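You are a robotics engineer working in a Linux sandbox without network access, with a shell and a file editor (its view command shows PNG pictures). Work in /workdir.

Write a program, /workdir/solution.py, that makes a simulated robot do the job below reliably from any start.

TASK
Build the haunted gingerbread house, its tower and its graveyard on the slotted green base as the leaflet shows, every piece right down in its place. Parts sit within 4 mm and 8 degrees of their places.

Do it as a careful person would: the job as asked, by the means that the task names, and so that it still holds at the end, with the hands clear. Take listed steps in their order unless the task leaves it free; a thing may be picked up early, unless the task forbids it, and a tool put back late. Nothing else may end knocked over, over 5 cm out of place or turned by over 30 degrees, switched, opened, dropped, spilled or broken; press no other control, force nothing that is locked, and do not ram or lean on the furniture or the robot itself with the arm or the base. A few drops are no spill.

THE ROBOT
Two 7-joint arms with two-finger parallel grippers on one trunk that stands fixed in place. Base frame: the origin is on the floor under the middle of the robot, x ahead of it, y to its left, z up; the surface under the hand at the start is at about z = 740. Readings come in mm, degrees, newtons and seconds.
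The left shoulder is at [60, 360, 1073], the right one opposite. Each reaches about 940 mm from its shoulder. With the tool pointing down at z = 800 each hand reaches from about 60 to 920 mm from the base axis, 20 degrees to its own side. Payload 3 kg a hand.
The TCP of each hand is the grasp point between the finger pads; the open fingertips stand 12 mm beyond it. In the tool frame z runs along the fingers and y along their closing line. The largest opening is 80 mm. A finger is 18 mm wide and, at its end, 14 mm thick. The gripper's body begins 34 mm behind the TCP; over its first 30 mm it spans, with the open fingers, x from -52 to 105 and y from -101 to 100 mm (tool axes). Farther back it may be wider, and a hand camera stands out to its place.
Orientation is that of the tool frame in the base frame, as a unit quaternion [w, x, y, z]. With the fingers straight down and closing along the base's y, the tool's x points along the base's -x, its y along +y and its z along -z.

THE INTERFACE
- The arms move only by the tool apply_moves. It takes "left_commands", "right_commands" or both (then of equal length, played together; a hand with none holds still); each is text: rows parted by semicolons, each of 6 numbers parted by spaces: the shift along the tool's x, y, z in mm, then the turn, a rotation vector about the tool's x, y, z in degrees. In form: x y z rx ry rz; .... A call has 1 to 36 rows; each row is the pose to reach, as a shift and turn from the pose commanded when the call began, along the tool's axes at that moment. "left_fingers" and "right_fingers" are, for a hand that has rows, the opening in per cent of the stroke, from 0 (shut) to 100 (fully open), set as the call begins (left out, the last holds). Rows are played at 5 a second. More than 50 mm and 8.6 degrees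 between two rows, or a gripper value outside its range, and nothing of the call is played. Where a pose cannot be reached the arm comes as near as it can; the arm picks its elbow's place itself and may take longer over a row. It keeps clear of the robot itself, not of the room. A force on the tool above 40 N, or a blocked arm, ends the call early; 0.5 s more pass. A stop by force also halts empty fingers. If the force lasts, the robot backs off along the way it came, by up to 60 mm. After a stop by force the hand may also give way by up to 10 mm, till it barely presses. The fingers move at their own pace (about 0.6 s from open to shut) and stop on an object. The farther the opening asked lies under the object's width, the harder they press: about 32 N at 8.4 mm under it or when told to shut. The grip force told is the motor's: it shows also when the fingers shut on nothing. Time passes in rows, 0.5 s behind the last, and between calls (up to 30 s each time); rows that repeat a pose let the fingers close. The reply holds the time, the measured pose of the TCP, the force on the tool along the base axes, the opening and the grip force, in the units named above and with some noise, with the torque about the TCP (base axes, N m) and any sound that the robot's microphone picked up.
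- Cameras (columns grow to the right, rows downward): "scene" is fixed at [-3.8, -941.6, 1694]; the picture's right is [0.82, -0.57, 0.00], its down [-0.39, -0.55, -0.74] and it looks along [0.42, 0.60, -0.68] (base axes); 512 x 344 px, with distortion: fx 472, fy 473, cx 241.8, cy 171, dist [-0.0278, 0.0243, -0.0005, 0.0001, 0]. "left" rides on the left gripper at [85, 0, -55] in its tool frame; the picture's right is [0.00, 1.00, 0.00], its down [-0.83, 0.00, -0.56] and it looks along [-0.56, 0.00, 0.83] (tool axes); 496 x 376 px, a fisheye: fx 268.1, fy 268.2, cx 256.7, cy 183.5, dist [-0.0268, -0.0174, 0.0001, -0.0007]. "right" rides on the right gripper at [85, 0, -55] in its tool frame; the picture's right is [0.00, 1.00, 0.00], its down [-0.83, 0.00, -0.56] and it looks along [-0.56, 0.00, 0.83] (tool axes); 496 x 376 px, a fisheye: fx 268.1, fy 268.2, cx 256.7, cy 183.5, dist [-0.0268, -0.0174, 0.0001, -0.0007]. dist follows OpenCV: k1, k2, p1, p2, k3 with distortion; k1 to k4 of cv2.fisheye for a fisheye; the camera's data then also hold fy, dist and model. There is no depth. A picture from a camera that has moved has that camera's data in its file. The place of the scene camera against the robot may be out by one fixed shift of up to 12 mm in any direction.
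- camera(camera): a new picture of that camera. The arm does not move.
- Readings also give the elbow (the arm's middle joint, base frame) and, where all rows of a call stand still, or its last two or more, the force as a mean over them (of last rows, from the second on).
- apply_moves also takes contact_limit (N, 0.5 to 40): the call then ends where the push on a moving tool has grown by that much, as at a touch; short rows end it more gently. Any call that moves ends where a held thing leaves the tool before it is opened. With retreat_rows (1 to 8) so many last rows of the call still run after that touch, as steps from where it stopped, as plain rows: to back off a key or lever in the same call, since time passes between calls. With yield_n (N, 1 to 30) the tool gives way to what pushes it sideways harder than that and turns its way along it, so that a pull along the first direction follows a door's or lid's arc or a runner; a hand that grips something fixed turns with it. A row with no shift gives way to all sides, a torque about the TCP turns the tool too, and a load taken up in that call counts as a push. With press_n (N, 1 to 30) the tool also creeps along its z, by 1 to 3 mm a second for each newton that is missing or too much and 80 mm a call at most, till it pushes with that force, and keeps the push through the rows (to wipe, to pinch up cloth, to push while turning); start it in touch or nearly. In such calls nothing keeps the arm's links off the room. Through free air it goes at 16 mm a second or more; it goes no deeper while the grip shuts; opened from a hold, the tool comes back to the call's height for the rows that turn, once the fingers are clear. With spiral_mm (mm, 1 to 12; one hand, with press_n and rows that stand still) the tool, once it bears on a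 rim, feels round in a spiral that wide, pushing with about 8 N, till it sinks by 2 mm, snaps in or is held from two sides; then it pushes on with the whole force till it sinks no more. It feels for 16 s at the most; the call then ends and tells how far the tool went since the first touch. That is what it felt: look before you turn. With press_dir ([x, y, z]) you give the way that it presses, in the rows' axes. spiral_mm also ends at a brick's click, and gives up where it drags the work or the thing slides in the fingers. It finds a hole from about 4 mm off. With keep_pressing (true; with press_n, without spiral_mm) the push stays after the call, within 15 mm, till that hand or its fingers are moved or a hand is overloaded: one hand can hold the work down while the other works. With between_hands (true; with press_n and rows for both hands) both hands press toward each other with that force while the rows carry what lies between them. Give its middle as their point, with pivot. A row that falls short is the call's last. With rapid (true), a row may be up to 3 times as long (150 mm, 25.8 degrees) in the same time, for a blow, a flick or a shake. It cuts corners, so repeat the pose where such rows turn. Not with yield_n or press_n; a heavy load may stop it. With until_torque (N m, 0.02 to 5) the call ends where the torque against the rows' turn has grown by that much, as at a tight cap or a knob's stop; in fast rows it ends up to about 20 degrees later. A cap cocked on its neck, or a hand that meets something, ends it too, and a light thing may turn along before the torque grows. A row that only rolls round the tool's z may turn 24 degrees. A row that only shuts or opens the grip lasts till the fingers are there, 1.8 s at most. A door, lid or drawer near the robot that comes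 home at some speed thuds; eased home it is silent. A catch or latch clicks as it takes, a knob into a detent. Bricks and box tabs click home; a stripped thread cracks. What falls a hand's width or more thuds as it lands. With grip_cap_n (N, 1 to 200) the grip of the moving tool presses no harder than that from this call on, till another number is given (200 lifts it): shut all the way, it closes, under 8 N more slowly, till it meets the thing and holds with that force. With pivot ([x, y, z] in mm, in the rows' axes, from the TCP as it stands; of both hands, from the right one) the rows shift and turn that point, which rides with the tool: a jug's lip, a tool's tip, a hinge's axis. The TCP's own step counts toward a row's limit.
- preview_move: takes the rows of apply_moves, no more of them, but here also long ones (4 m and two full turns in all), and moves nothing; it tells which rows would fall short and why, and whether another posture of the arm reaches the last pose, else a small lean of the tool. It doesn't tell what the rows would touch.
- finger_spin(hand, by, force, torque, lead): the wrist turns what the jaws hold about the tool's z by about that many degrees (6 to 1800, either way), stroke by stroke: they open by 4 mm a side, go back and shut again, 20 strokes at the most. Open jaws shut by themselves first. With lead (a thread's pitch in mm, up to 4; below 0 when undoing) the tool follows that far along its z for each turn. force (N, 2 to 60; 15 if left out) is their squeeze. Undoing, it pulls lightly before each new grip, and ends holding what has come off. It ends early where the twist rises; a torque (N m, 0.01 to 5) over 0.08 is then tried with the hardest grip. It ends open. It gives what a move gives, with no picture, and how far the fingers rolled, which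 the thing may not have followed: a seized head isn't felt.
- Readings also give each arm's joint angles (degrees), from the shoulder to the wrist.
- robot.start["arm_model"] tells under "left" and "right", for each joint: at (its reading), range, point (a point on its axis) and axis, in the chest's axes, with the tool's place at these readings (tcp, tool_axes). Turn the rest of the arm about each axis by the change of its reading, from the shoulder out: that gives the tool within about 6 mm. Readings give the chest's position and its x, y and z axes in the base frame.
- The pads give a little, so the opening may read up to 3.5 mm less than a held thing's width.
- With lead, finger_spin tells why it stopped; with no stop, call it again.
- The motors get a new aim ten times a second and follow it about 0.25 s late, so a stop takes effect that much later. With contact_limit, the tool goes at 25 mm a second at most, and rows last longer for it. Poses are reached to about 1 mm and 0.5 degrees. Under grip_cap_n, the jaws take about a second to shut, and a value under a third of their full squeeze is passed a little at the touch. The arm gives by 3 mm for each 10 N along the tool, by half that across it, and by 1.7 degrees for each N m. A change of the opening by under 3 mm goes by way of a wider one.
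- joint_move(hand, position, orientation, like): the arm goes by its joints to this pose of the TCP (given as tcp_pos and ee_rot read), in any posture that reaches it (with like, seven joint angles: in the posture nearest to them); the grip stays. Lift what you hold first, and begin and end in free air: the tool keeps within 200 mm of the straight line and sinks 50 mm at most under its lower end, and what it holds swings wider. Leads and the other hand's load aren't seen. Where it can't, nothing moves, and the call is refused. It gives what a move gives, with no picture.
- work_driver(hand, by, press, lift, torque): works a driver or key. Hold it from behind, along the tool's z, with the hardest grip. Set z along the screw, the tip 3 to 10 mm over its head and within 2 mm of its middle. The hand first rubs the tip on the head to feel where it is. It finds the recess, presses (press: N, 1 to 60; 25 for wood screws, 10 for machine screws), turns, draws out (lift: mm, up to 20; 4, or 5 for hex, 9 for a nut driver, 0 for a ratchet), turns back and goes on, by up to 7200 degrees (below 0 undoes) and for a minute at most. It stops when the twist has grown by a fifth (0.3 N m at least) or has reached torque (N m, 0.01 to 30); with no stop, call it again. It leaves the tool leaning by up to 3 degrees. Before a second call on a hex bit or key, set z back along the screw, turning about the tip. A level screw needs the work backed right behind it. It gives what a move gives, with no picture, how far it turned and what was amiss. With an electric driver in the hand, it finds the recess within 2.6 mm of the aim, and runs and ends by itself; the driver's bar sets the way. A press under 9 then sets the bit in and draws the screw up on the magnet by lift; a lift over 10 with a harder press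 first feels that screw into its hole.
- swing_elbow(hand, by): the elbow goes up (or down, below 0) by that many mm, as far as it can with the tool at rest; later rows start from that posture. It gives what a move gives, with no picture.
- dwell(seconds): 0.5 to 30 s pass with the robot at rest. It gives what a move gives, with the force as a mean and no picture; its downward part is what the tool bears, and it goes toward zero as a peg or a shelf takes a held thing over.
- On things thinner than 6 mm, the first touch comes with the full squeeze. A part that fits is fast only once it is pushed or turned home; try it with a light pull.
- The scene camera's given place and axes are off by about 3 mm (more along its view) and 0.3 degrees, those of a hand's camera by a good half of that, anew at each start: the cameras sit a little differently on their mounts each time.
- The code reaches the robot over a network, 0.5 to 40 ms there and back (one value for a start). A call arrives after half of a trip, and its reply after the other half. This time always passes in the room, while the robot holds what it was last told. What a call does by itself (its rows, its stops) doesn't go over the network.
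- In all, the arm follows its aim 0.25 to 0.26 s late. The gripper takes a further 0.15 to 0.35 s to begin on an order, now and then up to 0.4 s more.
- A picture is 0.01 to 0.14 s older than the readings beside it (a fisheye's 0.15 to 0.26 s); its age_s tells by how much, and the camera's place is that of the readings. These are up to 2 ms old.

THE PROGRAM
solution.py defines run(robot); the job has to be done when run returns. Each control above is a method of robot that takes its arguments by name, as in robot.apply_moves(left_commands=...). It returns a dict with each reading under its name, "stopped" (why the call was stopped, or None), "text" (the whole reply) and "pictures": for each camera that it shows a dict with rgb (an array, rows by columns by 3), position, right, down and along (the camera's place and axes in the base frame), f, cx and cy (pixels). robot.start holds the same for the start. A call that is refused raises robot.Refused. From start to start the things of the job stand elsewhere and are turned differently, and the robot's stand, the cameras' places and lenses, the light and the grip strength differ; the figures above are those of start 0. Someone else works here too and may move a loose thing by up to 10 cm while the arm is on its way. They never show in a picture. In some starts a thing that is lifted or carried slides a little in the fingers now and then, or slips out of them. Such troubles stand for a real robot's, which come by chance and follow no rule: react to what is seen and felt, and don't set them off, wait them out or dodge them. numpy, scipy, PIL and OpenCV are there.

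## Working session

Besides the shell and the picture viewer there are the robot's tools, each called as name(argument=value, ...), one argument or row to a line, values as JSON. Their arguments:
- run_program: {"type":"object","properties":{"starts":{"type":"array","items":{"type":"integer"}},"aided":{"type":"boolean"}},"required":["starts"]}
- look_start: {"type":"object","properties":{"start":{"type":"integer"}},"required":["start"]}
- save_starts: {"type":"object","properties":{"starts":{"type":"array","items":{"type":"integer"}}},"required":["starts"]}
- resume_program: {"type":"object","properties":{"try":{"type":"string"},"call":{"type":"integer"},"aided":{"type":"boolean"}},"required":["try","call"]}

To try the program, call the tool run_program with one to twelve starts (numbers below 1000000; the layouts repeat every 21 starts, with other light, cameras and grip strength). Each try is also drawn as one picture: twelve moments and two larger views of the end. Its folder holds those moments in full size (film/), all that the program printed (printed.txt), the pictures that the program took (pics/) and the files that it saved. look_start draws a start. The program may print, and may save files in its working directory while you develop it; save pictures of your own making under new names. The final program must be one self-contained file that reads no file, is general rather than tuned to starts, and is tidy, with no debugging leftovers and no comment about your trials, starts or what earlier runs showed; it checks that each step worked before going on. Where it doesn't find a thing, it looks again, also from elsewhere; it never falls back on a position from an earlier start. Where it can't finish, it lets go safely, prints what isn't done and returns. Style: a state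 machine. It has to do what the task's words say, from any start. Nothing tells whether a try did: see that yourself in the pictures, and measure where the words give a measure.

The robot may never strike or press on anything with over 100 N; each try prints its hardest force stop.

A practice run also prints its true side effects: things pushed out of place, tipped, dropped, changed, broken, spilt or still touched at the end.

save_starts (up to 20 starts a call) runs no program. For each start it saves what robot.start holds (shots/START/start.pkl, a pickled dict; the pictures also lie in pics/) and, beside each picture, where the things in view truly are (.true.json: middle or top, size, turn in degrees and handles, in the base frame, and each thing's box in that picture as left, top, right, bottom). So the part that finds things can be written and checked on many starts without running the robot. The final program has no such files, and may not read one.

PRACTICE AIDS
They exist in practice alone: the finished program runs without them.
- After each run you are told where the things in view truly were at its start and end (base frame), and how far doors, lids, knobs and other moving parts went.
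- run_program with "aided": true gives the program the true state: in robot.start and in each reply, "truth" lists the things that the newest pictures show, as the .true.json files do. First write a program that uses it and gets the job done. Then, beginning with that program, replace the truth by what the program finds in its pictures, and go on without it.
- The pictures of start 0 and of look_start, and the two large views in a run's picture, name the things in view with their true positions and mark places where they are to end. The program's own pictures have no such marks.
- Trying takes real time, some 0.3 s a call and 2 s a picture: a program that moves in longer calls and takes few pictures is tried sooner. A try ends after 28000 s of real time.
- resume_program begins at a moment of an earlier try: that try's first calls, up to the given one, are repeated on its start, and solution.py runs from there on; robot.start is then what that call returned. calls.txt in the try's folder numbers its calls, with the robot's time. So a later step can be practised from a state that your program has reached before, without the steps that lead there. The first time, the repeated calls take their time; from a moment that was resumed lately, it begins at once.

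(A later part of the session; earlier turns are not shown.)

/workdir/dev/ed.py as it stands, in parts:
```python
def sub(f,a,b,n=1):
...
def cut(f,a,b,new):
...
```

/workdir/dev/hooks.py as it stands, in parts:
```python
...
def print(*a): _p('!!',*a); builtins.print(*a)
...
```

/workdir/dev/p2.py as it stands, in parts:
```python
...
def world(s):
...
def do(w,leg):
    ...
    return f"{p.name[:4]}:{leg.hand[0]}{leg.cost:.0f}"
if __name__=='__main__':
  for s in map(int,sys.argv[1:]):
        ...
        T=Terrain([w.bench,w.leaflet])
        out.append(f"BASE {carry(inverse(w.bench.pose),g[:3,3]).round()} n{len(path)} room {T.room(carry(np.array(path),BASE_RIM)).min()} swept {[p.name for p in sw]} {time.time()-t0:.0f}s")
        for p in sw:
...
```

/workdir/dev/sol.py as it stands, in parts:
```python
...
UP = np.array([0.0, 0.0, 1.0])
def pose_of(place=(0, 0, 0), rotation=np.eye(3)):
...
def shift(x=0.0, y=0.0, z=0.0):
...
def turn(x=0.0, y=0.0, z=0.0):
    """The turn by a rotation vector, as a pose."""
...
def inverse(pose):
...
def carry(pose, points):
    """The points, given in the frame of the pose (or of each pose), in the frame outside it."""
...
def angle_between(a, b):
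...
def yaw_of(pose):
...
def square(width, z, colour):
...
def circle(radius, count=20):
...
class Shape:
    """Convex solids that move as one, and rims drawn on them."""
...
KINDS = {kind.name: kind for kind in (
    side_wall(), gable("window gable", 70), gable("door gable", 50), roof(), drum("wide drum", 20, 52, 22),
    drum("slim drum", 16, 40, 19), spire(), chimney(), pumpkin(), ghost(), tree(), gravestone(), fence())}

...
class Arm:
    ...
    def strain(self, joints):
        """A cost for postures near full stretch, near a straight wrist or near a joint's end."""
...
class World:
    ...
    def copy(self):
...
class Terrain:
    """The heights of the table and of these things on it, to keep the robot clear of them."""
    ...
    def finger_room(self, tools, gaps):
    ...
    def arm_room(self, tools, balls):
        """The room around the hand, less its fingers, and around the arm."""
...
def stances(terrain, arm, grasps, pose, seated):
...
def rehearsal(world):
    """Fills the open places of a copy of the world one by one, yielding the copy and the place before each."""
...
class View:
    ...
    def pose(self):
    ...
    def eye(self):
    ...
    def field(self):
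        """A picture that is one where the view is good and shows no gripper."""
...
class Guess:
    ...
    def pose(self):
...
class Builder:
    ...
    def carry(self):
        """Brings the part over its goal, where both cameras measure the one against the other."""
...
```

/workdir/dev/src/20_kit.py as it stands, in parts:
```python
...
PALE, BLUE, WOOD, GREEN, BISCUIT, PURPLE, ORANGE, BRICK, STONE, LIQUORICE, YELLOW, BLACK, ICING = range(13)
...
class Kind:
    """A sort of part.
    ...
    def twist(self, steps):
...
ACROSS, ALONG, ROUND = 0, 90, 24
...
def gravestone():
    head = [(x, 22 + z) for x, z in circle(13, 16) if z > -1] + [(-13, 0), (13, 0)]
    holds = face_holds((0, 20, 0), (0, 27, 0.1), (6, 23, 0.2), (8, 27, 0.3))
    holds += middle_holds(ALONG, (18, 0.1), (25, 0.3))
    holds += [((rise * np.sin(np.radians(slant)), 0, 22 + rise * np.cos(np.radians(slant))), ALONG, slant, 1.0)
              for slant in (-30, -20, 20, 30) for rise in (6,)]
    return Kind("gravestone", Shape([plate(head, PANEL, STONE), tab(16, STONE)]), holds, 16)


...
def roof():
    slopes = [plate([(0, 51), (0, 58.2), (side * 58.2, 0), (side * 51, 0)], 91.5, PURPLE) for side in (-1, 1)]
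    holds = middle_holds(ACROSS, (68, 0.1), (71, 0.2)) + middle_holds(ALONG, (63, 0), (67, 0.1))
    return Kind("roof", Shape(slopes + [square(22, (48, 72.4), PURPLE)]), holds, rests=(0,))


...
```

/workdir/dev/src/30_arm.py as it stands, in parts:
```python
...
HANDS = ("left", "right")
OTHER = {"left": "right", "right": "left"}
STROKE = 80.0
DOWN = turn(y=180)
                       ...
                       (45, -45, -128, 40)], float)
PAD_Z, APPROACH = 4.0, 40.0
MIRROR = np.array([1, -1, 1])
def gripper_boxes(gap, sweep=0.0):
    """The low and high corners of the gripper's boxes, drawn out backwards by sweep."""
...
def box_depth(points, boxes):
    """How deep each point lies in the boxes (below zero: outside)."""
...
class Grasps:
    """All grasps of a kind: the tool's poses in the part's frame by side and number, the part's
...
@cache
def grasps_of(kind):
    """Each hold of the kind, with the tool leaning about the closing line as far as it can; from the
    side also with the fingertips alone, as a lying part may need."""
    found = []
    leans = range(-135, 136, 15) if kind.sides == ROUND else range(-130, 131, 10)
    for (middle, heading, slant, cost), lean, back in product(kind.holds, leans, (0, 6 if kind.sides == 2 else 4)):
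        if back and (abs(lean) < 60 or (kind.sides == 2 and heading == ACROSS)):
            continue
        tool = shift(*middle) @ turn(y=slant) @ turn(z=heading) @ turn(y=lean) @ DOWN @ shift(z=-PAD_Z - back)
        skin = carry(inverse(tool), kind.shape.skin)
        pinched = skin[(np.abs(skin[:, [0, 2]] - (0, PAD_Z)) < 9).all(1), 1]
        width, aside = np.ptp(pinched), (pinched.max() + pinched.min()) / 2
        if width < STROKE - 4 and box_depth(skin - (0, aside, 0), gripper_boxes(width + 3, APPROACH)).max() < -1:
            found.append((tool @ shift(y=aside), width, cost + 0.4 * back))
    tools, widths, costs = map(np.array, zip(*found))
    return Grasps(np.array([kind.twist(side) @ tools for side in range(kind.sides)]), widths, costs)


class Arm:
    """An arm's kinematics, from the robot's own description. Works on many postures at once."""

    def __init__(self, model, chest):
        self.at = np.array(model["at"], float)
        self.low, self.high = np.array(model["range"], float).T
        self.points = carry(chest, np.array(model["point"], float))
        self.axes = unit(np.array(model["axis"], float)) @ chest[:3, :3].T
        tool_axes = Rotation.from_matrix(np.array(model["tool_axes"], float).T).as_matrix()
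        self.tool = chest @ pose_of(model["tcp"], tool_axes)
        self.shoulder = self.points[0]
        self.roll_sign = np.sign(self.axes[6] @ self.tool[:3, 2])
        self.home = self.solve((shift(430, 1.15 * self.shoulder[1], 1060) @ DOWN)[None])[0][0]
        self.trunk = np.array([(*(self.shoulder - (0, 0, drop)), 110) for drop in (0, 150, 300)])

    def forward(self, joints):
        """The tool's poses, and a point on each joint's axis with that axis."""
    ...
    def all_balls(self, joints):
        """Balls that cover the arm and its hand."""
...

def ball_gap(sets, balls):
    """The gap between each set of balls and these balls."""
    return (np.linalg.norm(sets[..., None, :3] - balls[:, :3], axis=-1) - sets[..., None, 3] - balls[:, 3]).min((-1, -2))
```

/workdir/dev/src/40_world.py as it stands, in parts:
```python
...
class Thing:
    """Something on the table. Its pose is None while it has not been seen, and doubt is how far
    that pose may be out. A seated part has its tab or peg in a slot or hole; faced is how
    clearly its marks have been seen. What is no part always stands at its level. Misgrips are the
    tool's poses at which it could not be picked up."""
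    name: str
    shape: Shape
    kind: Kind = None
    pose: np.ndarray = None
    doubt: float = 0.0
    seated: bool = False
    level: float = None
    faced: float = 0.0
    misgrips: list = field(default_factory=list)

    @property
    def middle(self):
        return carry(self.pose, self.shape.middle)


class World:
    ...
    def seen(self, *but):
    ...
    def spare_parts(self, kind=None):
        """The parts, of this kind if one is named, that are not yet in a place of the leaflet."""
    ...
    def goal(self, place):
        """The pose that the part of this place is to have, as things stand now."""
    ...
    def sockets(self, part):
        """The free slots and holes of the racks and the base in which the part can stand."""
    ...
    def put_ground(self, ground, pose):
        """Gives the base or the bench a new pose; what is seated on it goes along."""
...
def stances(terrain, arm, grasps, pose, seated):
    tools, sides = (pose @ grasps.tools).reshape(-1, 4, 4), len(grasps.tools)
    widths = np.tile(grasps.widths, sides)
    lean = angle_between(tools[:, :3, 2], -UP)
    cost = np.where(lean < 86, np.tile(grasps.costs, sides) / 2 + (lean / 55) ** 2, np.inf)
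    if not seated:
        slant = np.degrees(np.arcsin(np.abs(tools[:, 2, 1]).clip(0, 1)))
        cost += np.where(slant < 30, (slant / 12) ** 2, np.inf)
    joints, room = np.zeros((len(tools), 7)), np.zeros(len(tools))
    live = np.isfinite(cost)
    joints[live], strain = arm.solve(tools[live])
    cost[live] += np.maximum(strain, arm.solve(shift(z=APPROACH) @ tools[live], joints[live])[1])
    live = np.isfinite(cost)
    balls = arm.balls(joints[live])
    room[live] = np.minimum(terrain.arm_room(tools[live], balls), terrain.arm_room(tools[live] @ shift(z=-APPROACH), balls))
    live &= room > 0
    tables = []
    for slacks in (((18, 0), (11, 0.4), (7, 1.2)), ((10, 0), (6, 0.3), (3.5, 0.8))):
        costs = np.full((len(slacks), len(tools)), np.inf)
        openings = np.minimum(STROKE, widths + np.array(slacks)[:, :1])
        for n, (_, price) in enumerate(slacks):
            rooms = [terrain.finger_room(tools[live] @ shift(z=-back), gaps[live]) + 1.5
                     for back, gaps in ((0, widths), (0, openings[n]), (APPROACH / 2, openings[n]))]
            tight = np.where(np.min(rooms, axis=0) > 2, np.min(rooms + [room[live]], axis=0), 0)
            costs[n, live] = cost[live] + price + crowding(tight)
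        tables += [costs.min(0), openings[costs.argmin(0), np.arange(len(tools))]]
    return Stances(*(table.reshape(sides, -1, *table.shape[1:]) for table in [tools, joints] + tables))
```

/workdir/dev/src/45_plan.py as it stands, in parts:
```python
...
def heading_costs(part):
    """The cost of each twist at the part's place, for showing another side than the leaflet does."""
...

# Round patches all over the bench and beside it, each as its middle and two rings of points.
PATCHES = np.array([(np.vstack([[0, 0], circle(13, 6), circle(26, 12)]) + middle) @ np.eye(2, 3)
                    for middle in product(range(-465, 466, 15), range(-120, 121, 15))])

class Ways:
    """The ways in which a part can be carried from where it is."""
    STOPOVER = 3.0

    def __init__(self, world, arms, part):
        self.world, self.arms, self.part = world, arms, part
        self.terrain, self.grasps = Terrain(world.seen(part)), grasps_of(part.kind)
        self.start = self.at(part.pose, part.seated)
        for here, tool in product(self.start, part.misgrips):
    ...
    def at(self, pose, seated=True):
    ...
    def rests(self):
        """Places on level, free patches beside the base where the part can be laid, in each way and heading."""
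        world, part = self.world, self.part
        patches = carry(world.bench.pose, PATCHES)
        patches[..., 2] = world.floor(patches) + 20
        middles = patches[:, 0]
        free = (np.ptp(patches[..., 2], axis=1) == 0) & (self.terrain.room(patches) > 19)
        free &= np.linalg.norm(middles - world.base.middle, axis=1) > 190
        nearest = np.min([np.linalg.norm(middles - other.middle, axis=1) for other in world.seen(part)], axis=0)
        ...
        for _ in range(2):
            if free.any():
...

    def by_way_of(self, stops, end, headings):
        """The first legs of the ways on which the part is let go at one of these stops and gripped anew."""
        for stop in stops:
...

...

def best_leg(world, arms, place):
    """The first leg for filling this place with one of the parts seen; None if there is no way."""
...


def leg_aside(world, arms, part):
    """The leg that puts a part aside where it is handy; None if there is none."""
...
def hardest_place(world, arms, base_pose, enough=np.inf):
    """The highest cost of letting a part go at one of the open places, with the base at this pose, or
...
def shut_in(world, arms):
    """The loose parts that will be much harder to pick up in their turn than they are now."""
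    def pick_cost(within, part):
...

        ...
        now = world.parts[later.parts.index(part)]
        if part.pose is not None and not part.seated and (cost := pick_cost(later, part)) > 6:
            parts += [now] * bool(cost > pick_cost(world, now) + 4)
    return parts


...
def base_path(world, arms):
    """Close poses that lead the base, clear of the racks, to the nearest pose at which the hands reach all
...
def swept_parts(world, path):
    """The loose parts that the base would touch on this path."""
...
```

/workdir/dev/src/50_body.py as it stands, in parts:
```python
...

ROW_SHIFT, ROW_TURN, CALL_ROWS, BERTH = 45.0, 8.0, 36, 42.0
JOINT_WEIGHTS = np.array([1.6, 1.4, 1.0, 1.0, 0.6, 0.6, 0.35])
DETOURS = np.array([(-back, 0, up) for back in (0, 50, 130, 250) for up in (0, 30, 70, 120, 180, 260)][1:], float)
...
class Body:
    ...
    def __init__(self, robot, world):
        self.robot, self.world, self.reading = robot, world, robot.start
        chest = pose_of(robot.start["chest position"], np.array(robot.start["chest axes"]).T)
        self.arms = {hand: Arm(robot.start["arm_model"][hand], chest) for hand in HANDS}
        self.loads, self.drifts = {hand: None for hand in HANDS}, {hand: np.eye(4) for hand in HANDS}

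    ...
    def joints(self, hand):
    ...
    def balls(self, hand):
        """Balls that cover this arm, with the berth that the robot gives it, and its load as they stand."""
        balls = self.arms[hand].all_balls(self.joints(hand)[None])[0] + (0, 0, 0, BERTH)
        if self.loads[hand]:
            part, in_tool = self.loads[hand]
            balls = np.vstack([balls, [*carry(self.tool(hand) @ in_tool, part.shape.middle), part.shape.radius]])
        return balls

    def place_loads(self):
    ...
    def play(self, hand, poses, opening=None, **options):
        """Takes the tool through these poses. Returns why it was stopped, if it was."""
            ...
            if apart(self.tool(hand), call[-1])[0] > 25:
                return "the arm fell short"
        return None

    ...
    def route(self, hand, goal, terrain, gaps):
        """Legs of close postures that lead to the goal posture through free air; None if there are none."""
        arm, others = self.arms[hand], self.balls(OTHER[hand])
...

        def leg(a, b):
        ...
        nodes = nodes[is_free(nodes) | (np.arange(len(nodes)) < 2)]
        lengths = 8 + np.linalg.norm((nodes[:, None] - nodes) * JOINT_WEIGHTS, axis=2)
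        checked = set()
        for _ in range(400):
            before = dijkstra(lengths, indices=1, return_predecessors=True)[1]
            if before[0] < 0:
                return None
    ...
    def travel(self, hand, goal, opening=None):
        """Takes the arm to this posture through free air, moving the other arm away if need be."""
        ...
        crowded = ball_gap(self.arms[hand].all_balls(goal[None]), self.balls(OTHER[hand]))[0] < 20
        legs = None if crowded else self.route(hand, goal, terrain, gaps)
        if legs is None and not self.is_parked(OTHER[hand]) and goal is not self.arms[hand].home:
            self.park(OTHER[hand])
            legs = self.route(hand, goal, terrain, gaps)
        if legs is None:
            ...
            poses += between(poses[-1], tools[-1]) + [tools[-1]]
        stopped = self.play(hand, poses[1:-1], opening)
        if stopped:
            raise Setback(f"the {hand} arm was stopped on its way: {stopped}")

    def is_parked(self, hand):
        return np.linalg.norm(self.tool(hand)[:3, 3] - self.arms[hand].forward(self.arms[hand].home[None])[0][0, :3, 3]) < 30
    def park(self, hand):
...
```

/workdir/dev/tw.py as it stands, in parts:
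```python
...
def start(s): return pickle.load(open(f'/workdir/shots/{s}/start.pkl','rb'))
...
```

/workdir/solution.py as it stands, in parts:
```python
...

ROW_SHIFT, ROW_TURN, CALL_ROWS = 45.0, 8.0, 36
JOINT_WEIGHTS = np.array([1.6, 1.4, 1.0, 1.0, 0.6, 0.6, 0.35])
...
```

View /workdir/dev/a.png

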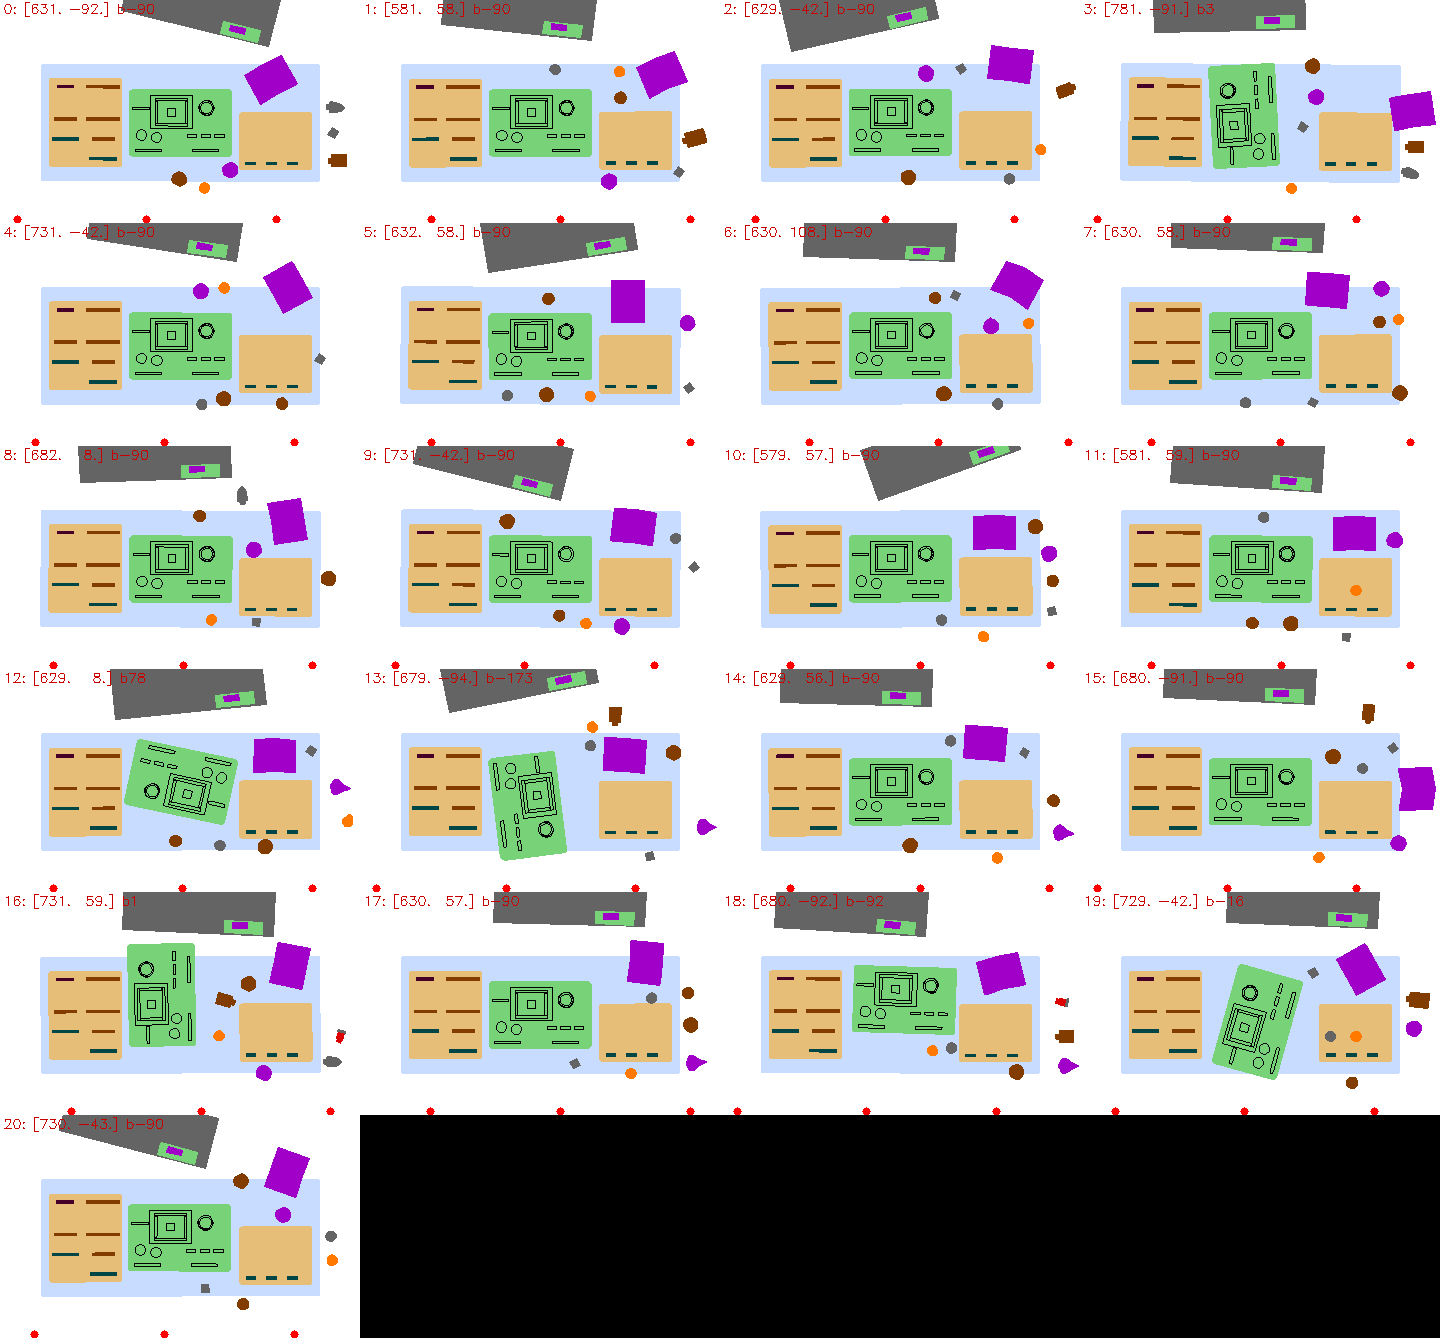

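```bash
cd /workdir/dev; cat > ml.py <<'E'
import re,sys,glob,numpy as np
for f in sorted(glob.glob(f'/workdir/runs/{sys.argv[1]}*/dbg.txt')):
    ml=None; n=0; ok=0; sp=0; out=[]
    for l in open(f):
        m=re.match(r'\s+measure_load (.*) p(\d+) (\w+) (\[.*?\]) e(\S+) n(\d+)',l)
        if m: ml=(m[1],m[2],np.array(eval(m[4])),m[5]); spi=''
        if 'spiral' in l: spi='spiral'
        m=re.match(r'\s+release (\[.*?\])',l)
        if m and ml:
            r=np.array(eval(m[1])); n+=1; sp+=bool(spi)
            if np.abs(ml[2][:3]).max()>2.5 or np.abs(ml[2][3:]).max()>4 or spi: out.append(f"{ml[0][:6]} p{ml[1]} {ml[2].round().astype(int).tolist()} e{ml[3]} {spi} rel {r[:3].round().astype(int).tolist()}".replace(', ',','))
            ml=None
    print(f.split('/')[-2],n,'inserts',sp,'spirals'); print('   '+'\n   '.join(out))
E
python ml.py 016
```

```text
016_start67 10 inserts 3 spirals
   side w p30 [-5,0,0,0,0,0] e0.40  rel [0,0,0]
   window p35 [0,-1,0,-1,0,0] e0.45 spiral rel [0,-2,0]
   wide d p60 [0,0,-1,0,0,1] e0.42 spiral rel [1,-3,0]
   spire p88 [0,-1,-1,-4,0,0] e0.82 spiral rel [-2,-2,2]
016_start71 11 inserts 1 spirals
   wide d p62 [1,-1,0,0,0,0] e0.77 spiral rel [0,2,0]
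016_start72 19 inserts 2 spirals
   side w p44 [0,0,-6,0,0,0] e0.55  rel [0,1,4]
   wide d p79 [-1,0,0,0,0,0] e0.43 spiral rel [0,2,0]
   graves p120 [1,0,0,1,0,0] e0.19 spiral rel [-2,3,-1]
016_start73 21 inserts 4 spirals
   side w p22 [1,-1,1,-2,2,0] e0.40 spiral rel [-1,-3,-1]
   roof p47 [0,3,-1,-1,0,0] e0.71  rel [0,1,1]
   wide d p52 [-1,2,-1,0,0,0] e0.50 spiral rel [4,0,0]
   slim d p71 [1,-2,1,-4,-1,0] e0.34 spiral rel [0,-3,1]
   spire p80 [-2,-1,-3,0,4,0] e0.64  rel [1,2,0]
   tree p101 [-3,0,0,0,0,0] e0.80  rel [0,-1,0]
   graves p118 [0,-1,0,-1,0,0] e0.36 spiral rel [6,3,-2]
   graves p172 [1,-3,-5,4,-1,0] e0.34  rel [0,-4,0]
016_start74 15 inserts 1 spirals
   side w p28 [-4,0,0,0,1,0] e0.48  rel [0,-1,1]
   chimne p79 [0,-2,0,-8,1,0] e0.78 spiral rel [-1,-2,2]
016_start79 27 inserts 4 spirals
   slim d p21 [-2,-5,1,-7,2,-5] e0.50  rel [0,0,0]
   side w p29 [0,-1,0,-1,0,0] e0.51 spiral rel [-1,-2,0]
   wide d p86 [1,0,1,0,0,-2] e0.31 spiral rel [4,-1,0]
   ghost p137 [0,0,0,0,0,0] e0.77 spiral rel [2,0,2]
   graves p192 [-1,0,0,0,3,0] e0.82 spiral rel [-3,0,0]
```

```bash
cd /workdir/dev; export OMP_NUM_THREADS=1; cat > e.py <<'E'
from ed import *
# kit
sub('20_kit.py','''    holds += [((rise * np.sin(np.radians(slant)), 0, 22 + rise * np.cos(np.radians(slant))), ALONG, slant, 1.0)
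              for slant in (-30, -20, 20, 30) for rise in (6,)]
''','')
sub('20_kit.py','''    return Kind("roof", Shape(slopes + [square(22, (48, 72.4), PURPLE)]), holds, rests=(0,))''',
'''    holds += [((45, y, 9.6), ALONG, 135, 3) for y in (-33, 0, 33)]
    return Kind("roof", Shape(slopes + [square(22, (48, 72.4), PURPLE)]), holds)''')
# grasps
cut('30_arm.py','@cache\ndef grasps_of','class Arm:','''def pad_points(kind, heading, lean):
    """Where on the pads (x, z, cost) a hold may lie with the tool at this lean: in their middle; from the
    side also at their tips, and on a panel's rim at their corners, as a lying part needs."""
    points, tilt = [(0, PAD_Z, 0)], np.radians(90 - abs(lean))
    if kind.sides > 2 and abs(lean) >= 60:
        points.append((0, PAD_Z + 4, 1.6))
    if kind.sides == 2 and kind.peg and heading == ALONG and 35 < abs(lean) < 145:
        inset = min(9, 1.2 / max(abs(np.sin(tilt)), 0.01))
        points.append(((9 - inset) * np.sign(lean * tilt), TIP_Z - (2.4 - inset * abs(np.sin(tilt))) / np.cos(tilt),
                       2 + 3 * abs(tilt)))
    return points


@cache
def grasps_of(kind):
    """Each hold of the kind, with the tool leaning about the closing line as far as it can."""
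    found = []
    leans = range(-135, 136, 15) if kind.sides == ROUND else range(-130, 131, 10)
    for (middle, heading, slant, cost), lean in product(kind.holds, leans):
        for x, z, price in pad_points(kind, heading, lean):
            tool = shift(*middle) @ turn(y=slant) @ turn(z=heading) @ turn(y=lean) @ DOWN @ shift(-x, 0, -z)
            skin = carry(inverse(tool), kind.shape.skin)
            pinched = skin[(np.abs(skin[:, [0, 2]] - (0, PAD_Z)) < 9).all(1), 1]
            width, aside = np.ptp(pinched), (pinched.max() + pinched.min()) / 2
            if width < STROKE - 4 and box_depth(skin - (0, aside, 0), gripper_boxes(width + 3, APPROACH)).max() < -1:
                found.append((tool @ shift(y=aside), width, cost + price))
    tools, widths, costs = map(np.array, zip(*found))
    return Grasps(np.array([kind.twist(side) @ tools for side in range(kind.sides)]), widths, costs)


''')
sub('30_arm.py','PAD_Z, APPROACH = 4.0, 40.0','PAD_Z, TIP_Z, APPROACH, BERTH = 4.0, 12.4, 40.0, 42.0')
sub('50_body.py','ROW_SHIFT, ROW_TURN, CALL_ROWS, BERTH = 45.0, 8.0, 36, 42.0','ROW_SHIFT, ROW_TURN, CALL_ROWS = 45.0, 8.0, 36')
sub('30_arm.py','''    """An arm's kinematics, from the robot's own description. Works on many postures at once."""''',
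'''    """An arm's kinematics, from the robot's own description. Works on many postures at once. Its rival
    is the other arm when parked, as balls."""''')
sub('30_arm.py','''shift(430, 1.15 * self.shoulder[1], 1060)''','''shift(370, 1.45 * self.shoulder[1], 1080)''')
sub('30_arm.py','''for drop in (0, 150, 300)])
''','''for drop in (0, 150, 300)])
        self.rival = None
''')
sub('30_arm.py','''def ball_gap(sets, balls):''','''def arms_of(start):
    """The two arms, from the robot's first reading."""
    chest = pose_of(start["chest position"], np.array(start["chest axes"]).T)
    arms = {hand: Arm(start["arm_model"][hand], chest) for hand in HANDS}
    for hand, arm in arms.items():
        arms[OTHER[hand]].rival = arm.all_balls(arm.home[None])[0] + (0, 0, 0, BERTH)
    return arms


def ball_gap(sets, balls):''')
sub('50_body.py','''        chest = pose_of(robot.start["chest position"], np.array(robot.start["chest axes"]).T)
        self.arms = {hand: Arm(robot.start["arm_model"][hand], chest) for hand in HANDS}
''','''        self.arms = arms_of(robot.start)
''')
sub('40_world.py','''    live &= room > 0
''','''    live &= room > 0
    live[live] = ball_gap(arm.all_balls(joints[live]), arm.rival) > 45
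''')
# planner
cut('45_plan.py','# Round patches all over','class Ways:','''# Points all over the bench and beside it, and a round patch of points about one.
SITES = np.array(list(product(range(-465, 466, 15), range(-120, 121, 15), [0])), float)
PATCH = np.vstack([[0, 0], circle(0.5, 6), circle(1, 12)]) @ np.eye(2, 3)


''')
sub('45_plan.py','''        patches = carry(world.bench.pose, PATCHES)''','''        patches = carry(world.bench.pose, SITES[:, None] + max(26, 0.8 * part.shape.radius) * PATCH)''')
cut('45_plan.py','    def by_way_of','def best_leg','''    def onward(self, stop, middle, ends):
        """By the part's twist at a stop, the least cost of letting it go there and taking it on to one of the
        ends (place, stances and later costs)."""
        costs = [(self.costs(middle, end).min((1, 2, 3)), later) for _, end, later in ends]
        least = [min(np.min(cost + np.roll(later, -twist)) for cost, later in costs) for twist in range(self.part.kind.sides)]
        return np.array(least) + self.STOPOVER + self.part.stopovers + (stop.on == "base") + 2 * (not stop.socket)

    def first_leg(self, place):
        """The first leg of the best way to this place of the leaflet. The harder the direct way is, the more
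        stops are tried at which the part is let go and gripped anew."""
        end, middles = self.at(self.world.goal(place)), []
        ends = [(place, end, heading_costs(self.part))]
        best = self.leg(*ends[0])
        if max(min(here.pick_cost.min() for here in self.start), min(there.put_cost.min() for there in end)) == np.inf:
            return best
        for stops, worth_trying in ((self.world.sockets(self.part), 6), (self.rests(), 11), ((), 20), ((), 30)):
            if best.cost > worth_trying + self.part.stopovers:
                middles += [(stop, self.at(self.world.goal(stop), stop.socket)) for stop in stops]
                ends[1:] = [(stop, middle, self.onward(stop, middle, ends)) for stop, middle in middles]
                best = min((self.leg(*each) for each in ends), key=lambda leg: leg.cost)
        return best


''')
sub('45_plan.py','''(cost := pick_cost(later, part)) > 6:
            parts += [now] * bool(cost > pick_cost(world, now) + 4)''','''(cost := pick_cost(later, part)) > 3.5:
            parts += [now] * bool(cost > pick_cost(world, now) + 2)''')
sub('40_world.py','''    clearly its marks have been seen. What is no part always stands at its level. Misgrips are the
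    tool's poses at which it could not be picked up."""''','''    clearly its marks have been seen; a fallen part may lie anyhow. What is no part always stands at
    its level. Misgrips are the tool's poses at which it could not be picked up, and stopovers
    counts how often it has been let go short of its place."""''')
sub('40_world.py','''    misgrips: list = field(default_factory=list)
''','''    fallen: bool = False
    misgrips: list = field(default_factory=list)
    stopovers: int = 0
''')
# body
sub('50_body.py','''        if self.loads[hand]:
            part, in_tool = self.loads[hand]
            balls = np.vstack([balls, [*carry(self.tool(hand) @ in_tool, part.shape.middle), part.shape.radius]])
        return balls''','''        if self.loads[hand]:
            part, in_tool = self.loads[hand]
            balls = np.vstack([balls, [*carry(self.tool(hand) @ in_tool, part.shape.middle), part.shape.radius]])
            balls = np.vstack([balls, balls - (0, 0, APPROACH, 0)])
        return balls''')
sub('50_body.py','''with the berth that the robot gives it, and its load as they stand."""''','''with the berth that the robot gives it; also its load and their way down."""''')
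sub('50_body.py','''        lengths = 8 + np.linalg.norm((nodes[:, None] - nodes) * JOINT_WEIGHTS, axis=2)
''','''        lengths = 8 + np.linalg.norm((nodes[:, None] - nodes) * JOINT_WEIGHTS, axis=2)
        if self.loads[hand]:
            _, y, z = carry(inverse(self.world.bench.pose), arm.forward(nodes)[0][:, :3, 3]).T
            lengths += np.maximum(0, z) / 5 + 2 * np.maximum(0, -120 - y)
''')
sub('50_body.py','''        """Legs of close postures that lead to the goal posture through free air; None if there are none."""''',
'''        """Legs of close postures that lead to the goal posture through free air, with a load low and over the
        bench; None if there are none."""''')
sub('50_body.py','''        stopped = self.play(hand, poses[1:-1], opening)
        if stopped:''','''        stopped = self.play(hand, poses[1:-1], opening)
        if stopped == SHORT and may_park:
            self.park(OTHER[hand])
            self.travel(hand, goal, opening)
        elif stopped:''')
sub('50_body.py','''        if legs is None and not self.is_parked(OTHER[hand]) and goal is not self.arms[hand].home:
            self.park(OTHER[hand])
            legs = self.route(hand, goal, terrain, gaps)''','''        may_park = not (self.is_parked(OTHER[hand]) or self.loads[OTHER[hand]] or goal is self.arms[hand].home)
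        if legs is None and may_park:
            self.park(OTHER[hand])
            legs, may_park = self.route(hand, goal, terrain, gaps), False''')
sub('50_body.py','''        legs = None if crowded else self.route(hand, goal, terrain, gaps)
        may_park = not (self.is_parked(OTHER[hand]) or self.loads[OTHER[hand]] or goal is self.arms[hand].home)
''','''        may_park = not (self.is_parked(OTHER[hand]) or self.loads[OTHER[hand]] or goal is self.arms[hand].home)
        legs = None if crowded and may_park else self.route(hand, goal, terrain, gaps)
''')
sub('50_body.py','''                return "the arm fell short"''','''                return SHORT''')
sub('50_body.py','''JOINT_WEIGHTS =''','''SHORT = "the arm fell short"
JOINT_WEIGHTS =''')
E
python e.py; python build.py; cat >> tw.py <<'E'
arms=arms_of
E
cat > p2m.py <<'E'
from p2 import *
for s in map(int,sys.argv[1:]):
    w=world(s); A=arms(start(s)); t0=time.time(); out=[]
    path=base_path(w,A)
    if path:
        g=path[-1]; sw=swept_parts(w,path)
        out.append(f"BASE {carry(inverse(w.bench.pose),g[:3,3]).round()[:2]} yaw {yaw_of(g):.0f} hardest {hardest_place(w,A,g):.1f} {time.time()-t0:.0f}s")
        for p in sw:
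            l=leg_aside(w,A,p); out.append('early '+(do(w,l) if l else 'NONE'))
        w.put_ground(w.base,g)
    for _ in range(6):
        for p in shut_in(w,A):
            l=leg_aside(w,A,p); out.append('shut '+(do(w,l)+('' if l.place.socket else 'lie') if l else 'NONE'))
            if l: break
        else: break
    for pl in w.places:
        for n in range(5):
            l=best_leg(w,A,pl)
            if l is None: out.append('**NONE '+pl.kind); p=w.spare_parts(pl.kind)[0]; p.pose=w.goal(pl); p.seated=True; pl.part=p; break
            r=do(w,l)
            if l.place is pl and heading_costs(l.part)[l.twist]<10:
                pl.part=l.part
                if l.cost>3 or n: out.append(r+('(head)' if heading_costs(l.part)[l.twist] else ''))
                break
            l.part.stopovers+=1
            out.append(r+'>'+(l.place.on if l.place.socket else 'lie%.0f'%angle_between(l.place.pose[:3,2],UP)))
    print(s,f'{time.time()-t0:.0f}s',' '.join(out),flush=True)
E
(python p2m.py 0 2 4 6 8 10 12 14 16 18 20 > o1.txt 2>&1 & python p2m.py 1 3 5 7 9 11 13 15 17 19 > o2.txt 2>&1; wait); cat o1.txt o2.txt | sort -n
```

```text
Still running in the background as job /tmp/bash_jobs.1000/637c63bada0e (pid 6422).
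```

```bash
cd /workdir/dev; cat o1.txt o2.txt | sort -n; ps aux | grep p2m | head
```

```text
0 39s slim:r3 ghos:r9>bench ghos:r1 grav:r5
1 35s grav:r7
2 33s grav:r5
3 161s wind:l9 **NONE wide drum slim:r11>bench slim:r3 pump:r3 **NONE ghost tree:l4>bench tree:l0 grav:r8 **NONE gravestone **NONE gravestone **NONE fence
4 45s shut spir:r1lie shut pump:r1 pump:r3 grav:r5
5 36s pump:r4 grav:r7
6 32s grav:r7
7 37s grav:r7
8 43s ghos:r18>lie98 ghos:r10>bench ghos:r1 grav:r5
9 40s shut wide:l2 grav:r5
10 37s grav:r7
11 42s ghos:l4>bench ghos:r1 grav:r7
12 49s spir:r8>lie31 spir:r0 pump:r9>bench pump:r4 grav:l4 grav:l8>bench grav:l5
13 63s slim:r11>lie90 slim:r5(head) spir:r3 pump:r7>bench pump:r3 ghos:r6>bench ghos:l3 grav:l9>bench grav:l5
14 37s pump:r4 ghos:r4>bench ghos:l1 grav:r5
15 35s slim:r8>lie90 slim:r2 grav:r5
16 203s **NONE wide drum slim:r12>lie90 slim:r7>bench slim:l0 chim:r4 ghos:r9>bench ghos:r1 **NONE gravestone **NONE gravestone **NONE gravestone **NONE fence
17 33s grav:r7
18 24s slim:r3 chim:r7>bench chim:r0 pump:r3 grav:r5
19 112s **NONE wide drum **NONE gravestone **NONE gravestone fenc:l4>bench fenc:r1
20 32s **NONE pumpkin grav:r5
agent     6456  0.0  0.0   4320  2644 ?        S    03:03   0:00 grep p2m
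```

```bash
cd /workdir/dev; export OMP_NUM_THREADS=1; cat > q1.py <<'E'
from p2 import *
def puts(w,A,g,kinds=None):
    w=w.copy(); w.put_ground(w.base,g); out=[]
    for p in w.spare_parts(): p.pose=None
    for later,pl in rehearsal(w):
        if kinds and pl.kind not in kinds: continue
        T,G=Terrain(later.seen()),grasps_of(KINDS[pl.kind]); best=(np.inf,'')
        for h,a in A.items():
            s=stances(T,a,G,later.goal(pl),True); i=np.unravel_index(s.put_cost.argmin(),s.put_cost.shape)
            if s.put_cost[i]<best[0]:
                t=s.tools[i]; best=(s.put_cost[i],f"{h[0]} w{G.widths[i[1]]:.0f} l{angle_between(t[:3,2],-UP):.0f} st{a.strain(s.joints[i][None])[0]:.1f} f{T.finger_room(t[None],s.put_opening[i])[0]:.0f} a{T.arm_room(t[None],a.balls(s.joints[i][None]))[0]:.0f}")
        out.append((pl.kind,)+best)
    return out
if __name__=='__main__':
  for s in (1,0):
    w=world(s); A=arms(start(s)); print(s,[f'{k[:4]} {c:.1f} {d}' for k,c,d in puts(w,A,w.base.pose) if c>1.5])
  for s in (16,19,3):
    w=world(s); A=arms(start(s))
    for y,yaw in ((-65,-30),(-65,-38),(-100,-38),(-100,-20),(-45,-60),(-20,-90)):
        g=w.bench.pose@shift(0,y,3.5)@turn(z=yaw+90)
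        print(s,y,yaw,[f'{k[:4]} {c:.1f} {d}' for k,c,d in puts(w,A,g,('gravestone','wide drum','fence','pumpkin','ghost','slim drum')) if c>4])
E
python q1.py
```

```text
1 ['pump 1.6 r w29 l45 st0.1 f3 a4', 'grav 2.2 r w26 l30 st1.8 f7 a6', 'grav 3.5 l w7 l60 st0.1 f15 a2']
0 ['pump 1.7 l w29 l45 st0.3 f3 a6', 'grav 3.6 r w7 l60 st0.2 f15 a2']
16 -65 -30 ['grav inf ']
16 -65 -38 ['grav inf ']
16 -100 -38 ['grav inf ']
16 -100 -20 ['grav inf ']
16 -45 -60 []
16 -20 -90 []
19 -65 -30 ['grav inf ']
19 -65 -38 ['grav inf ']
19 -100 -38 []
19 -100 -20 ['grav inf ']
19 -45 -60 []
19 -20 -90 []
3 -65 -30 ['grav inf ']
3 -65 -38 ['grav inf ']
3 -100 -38 ['grav inf ']
3 -100 -20 ['grav inf ']
3 -45 -60 ['grav 4.1 r w7 l60 st0.9 f15 a2']
3 -20 -90 []
```

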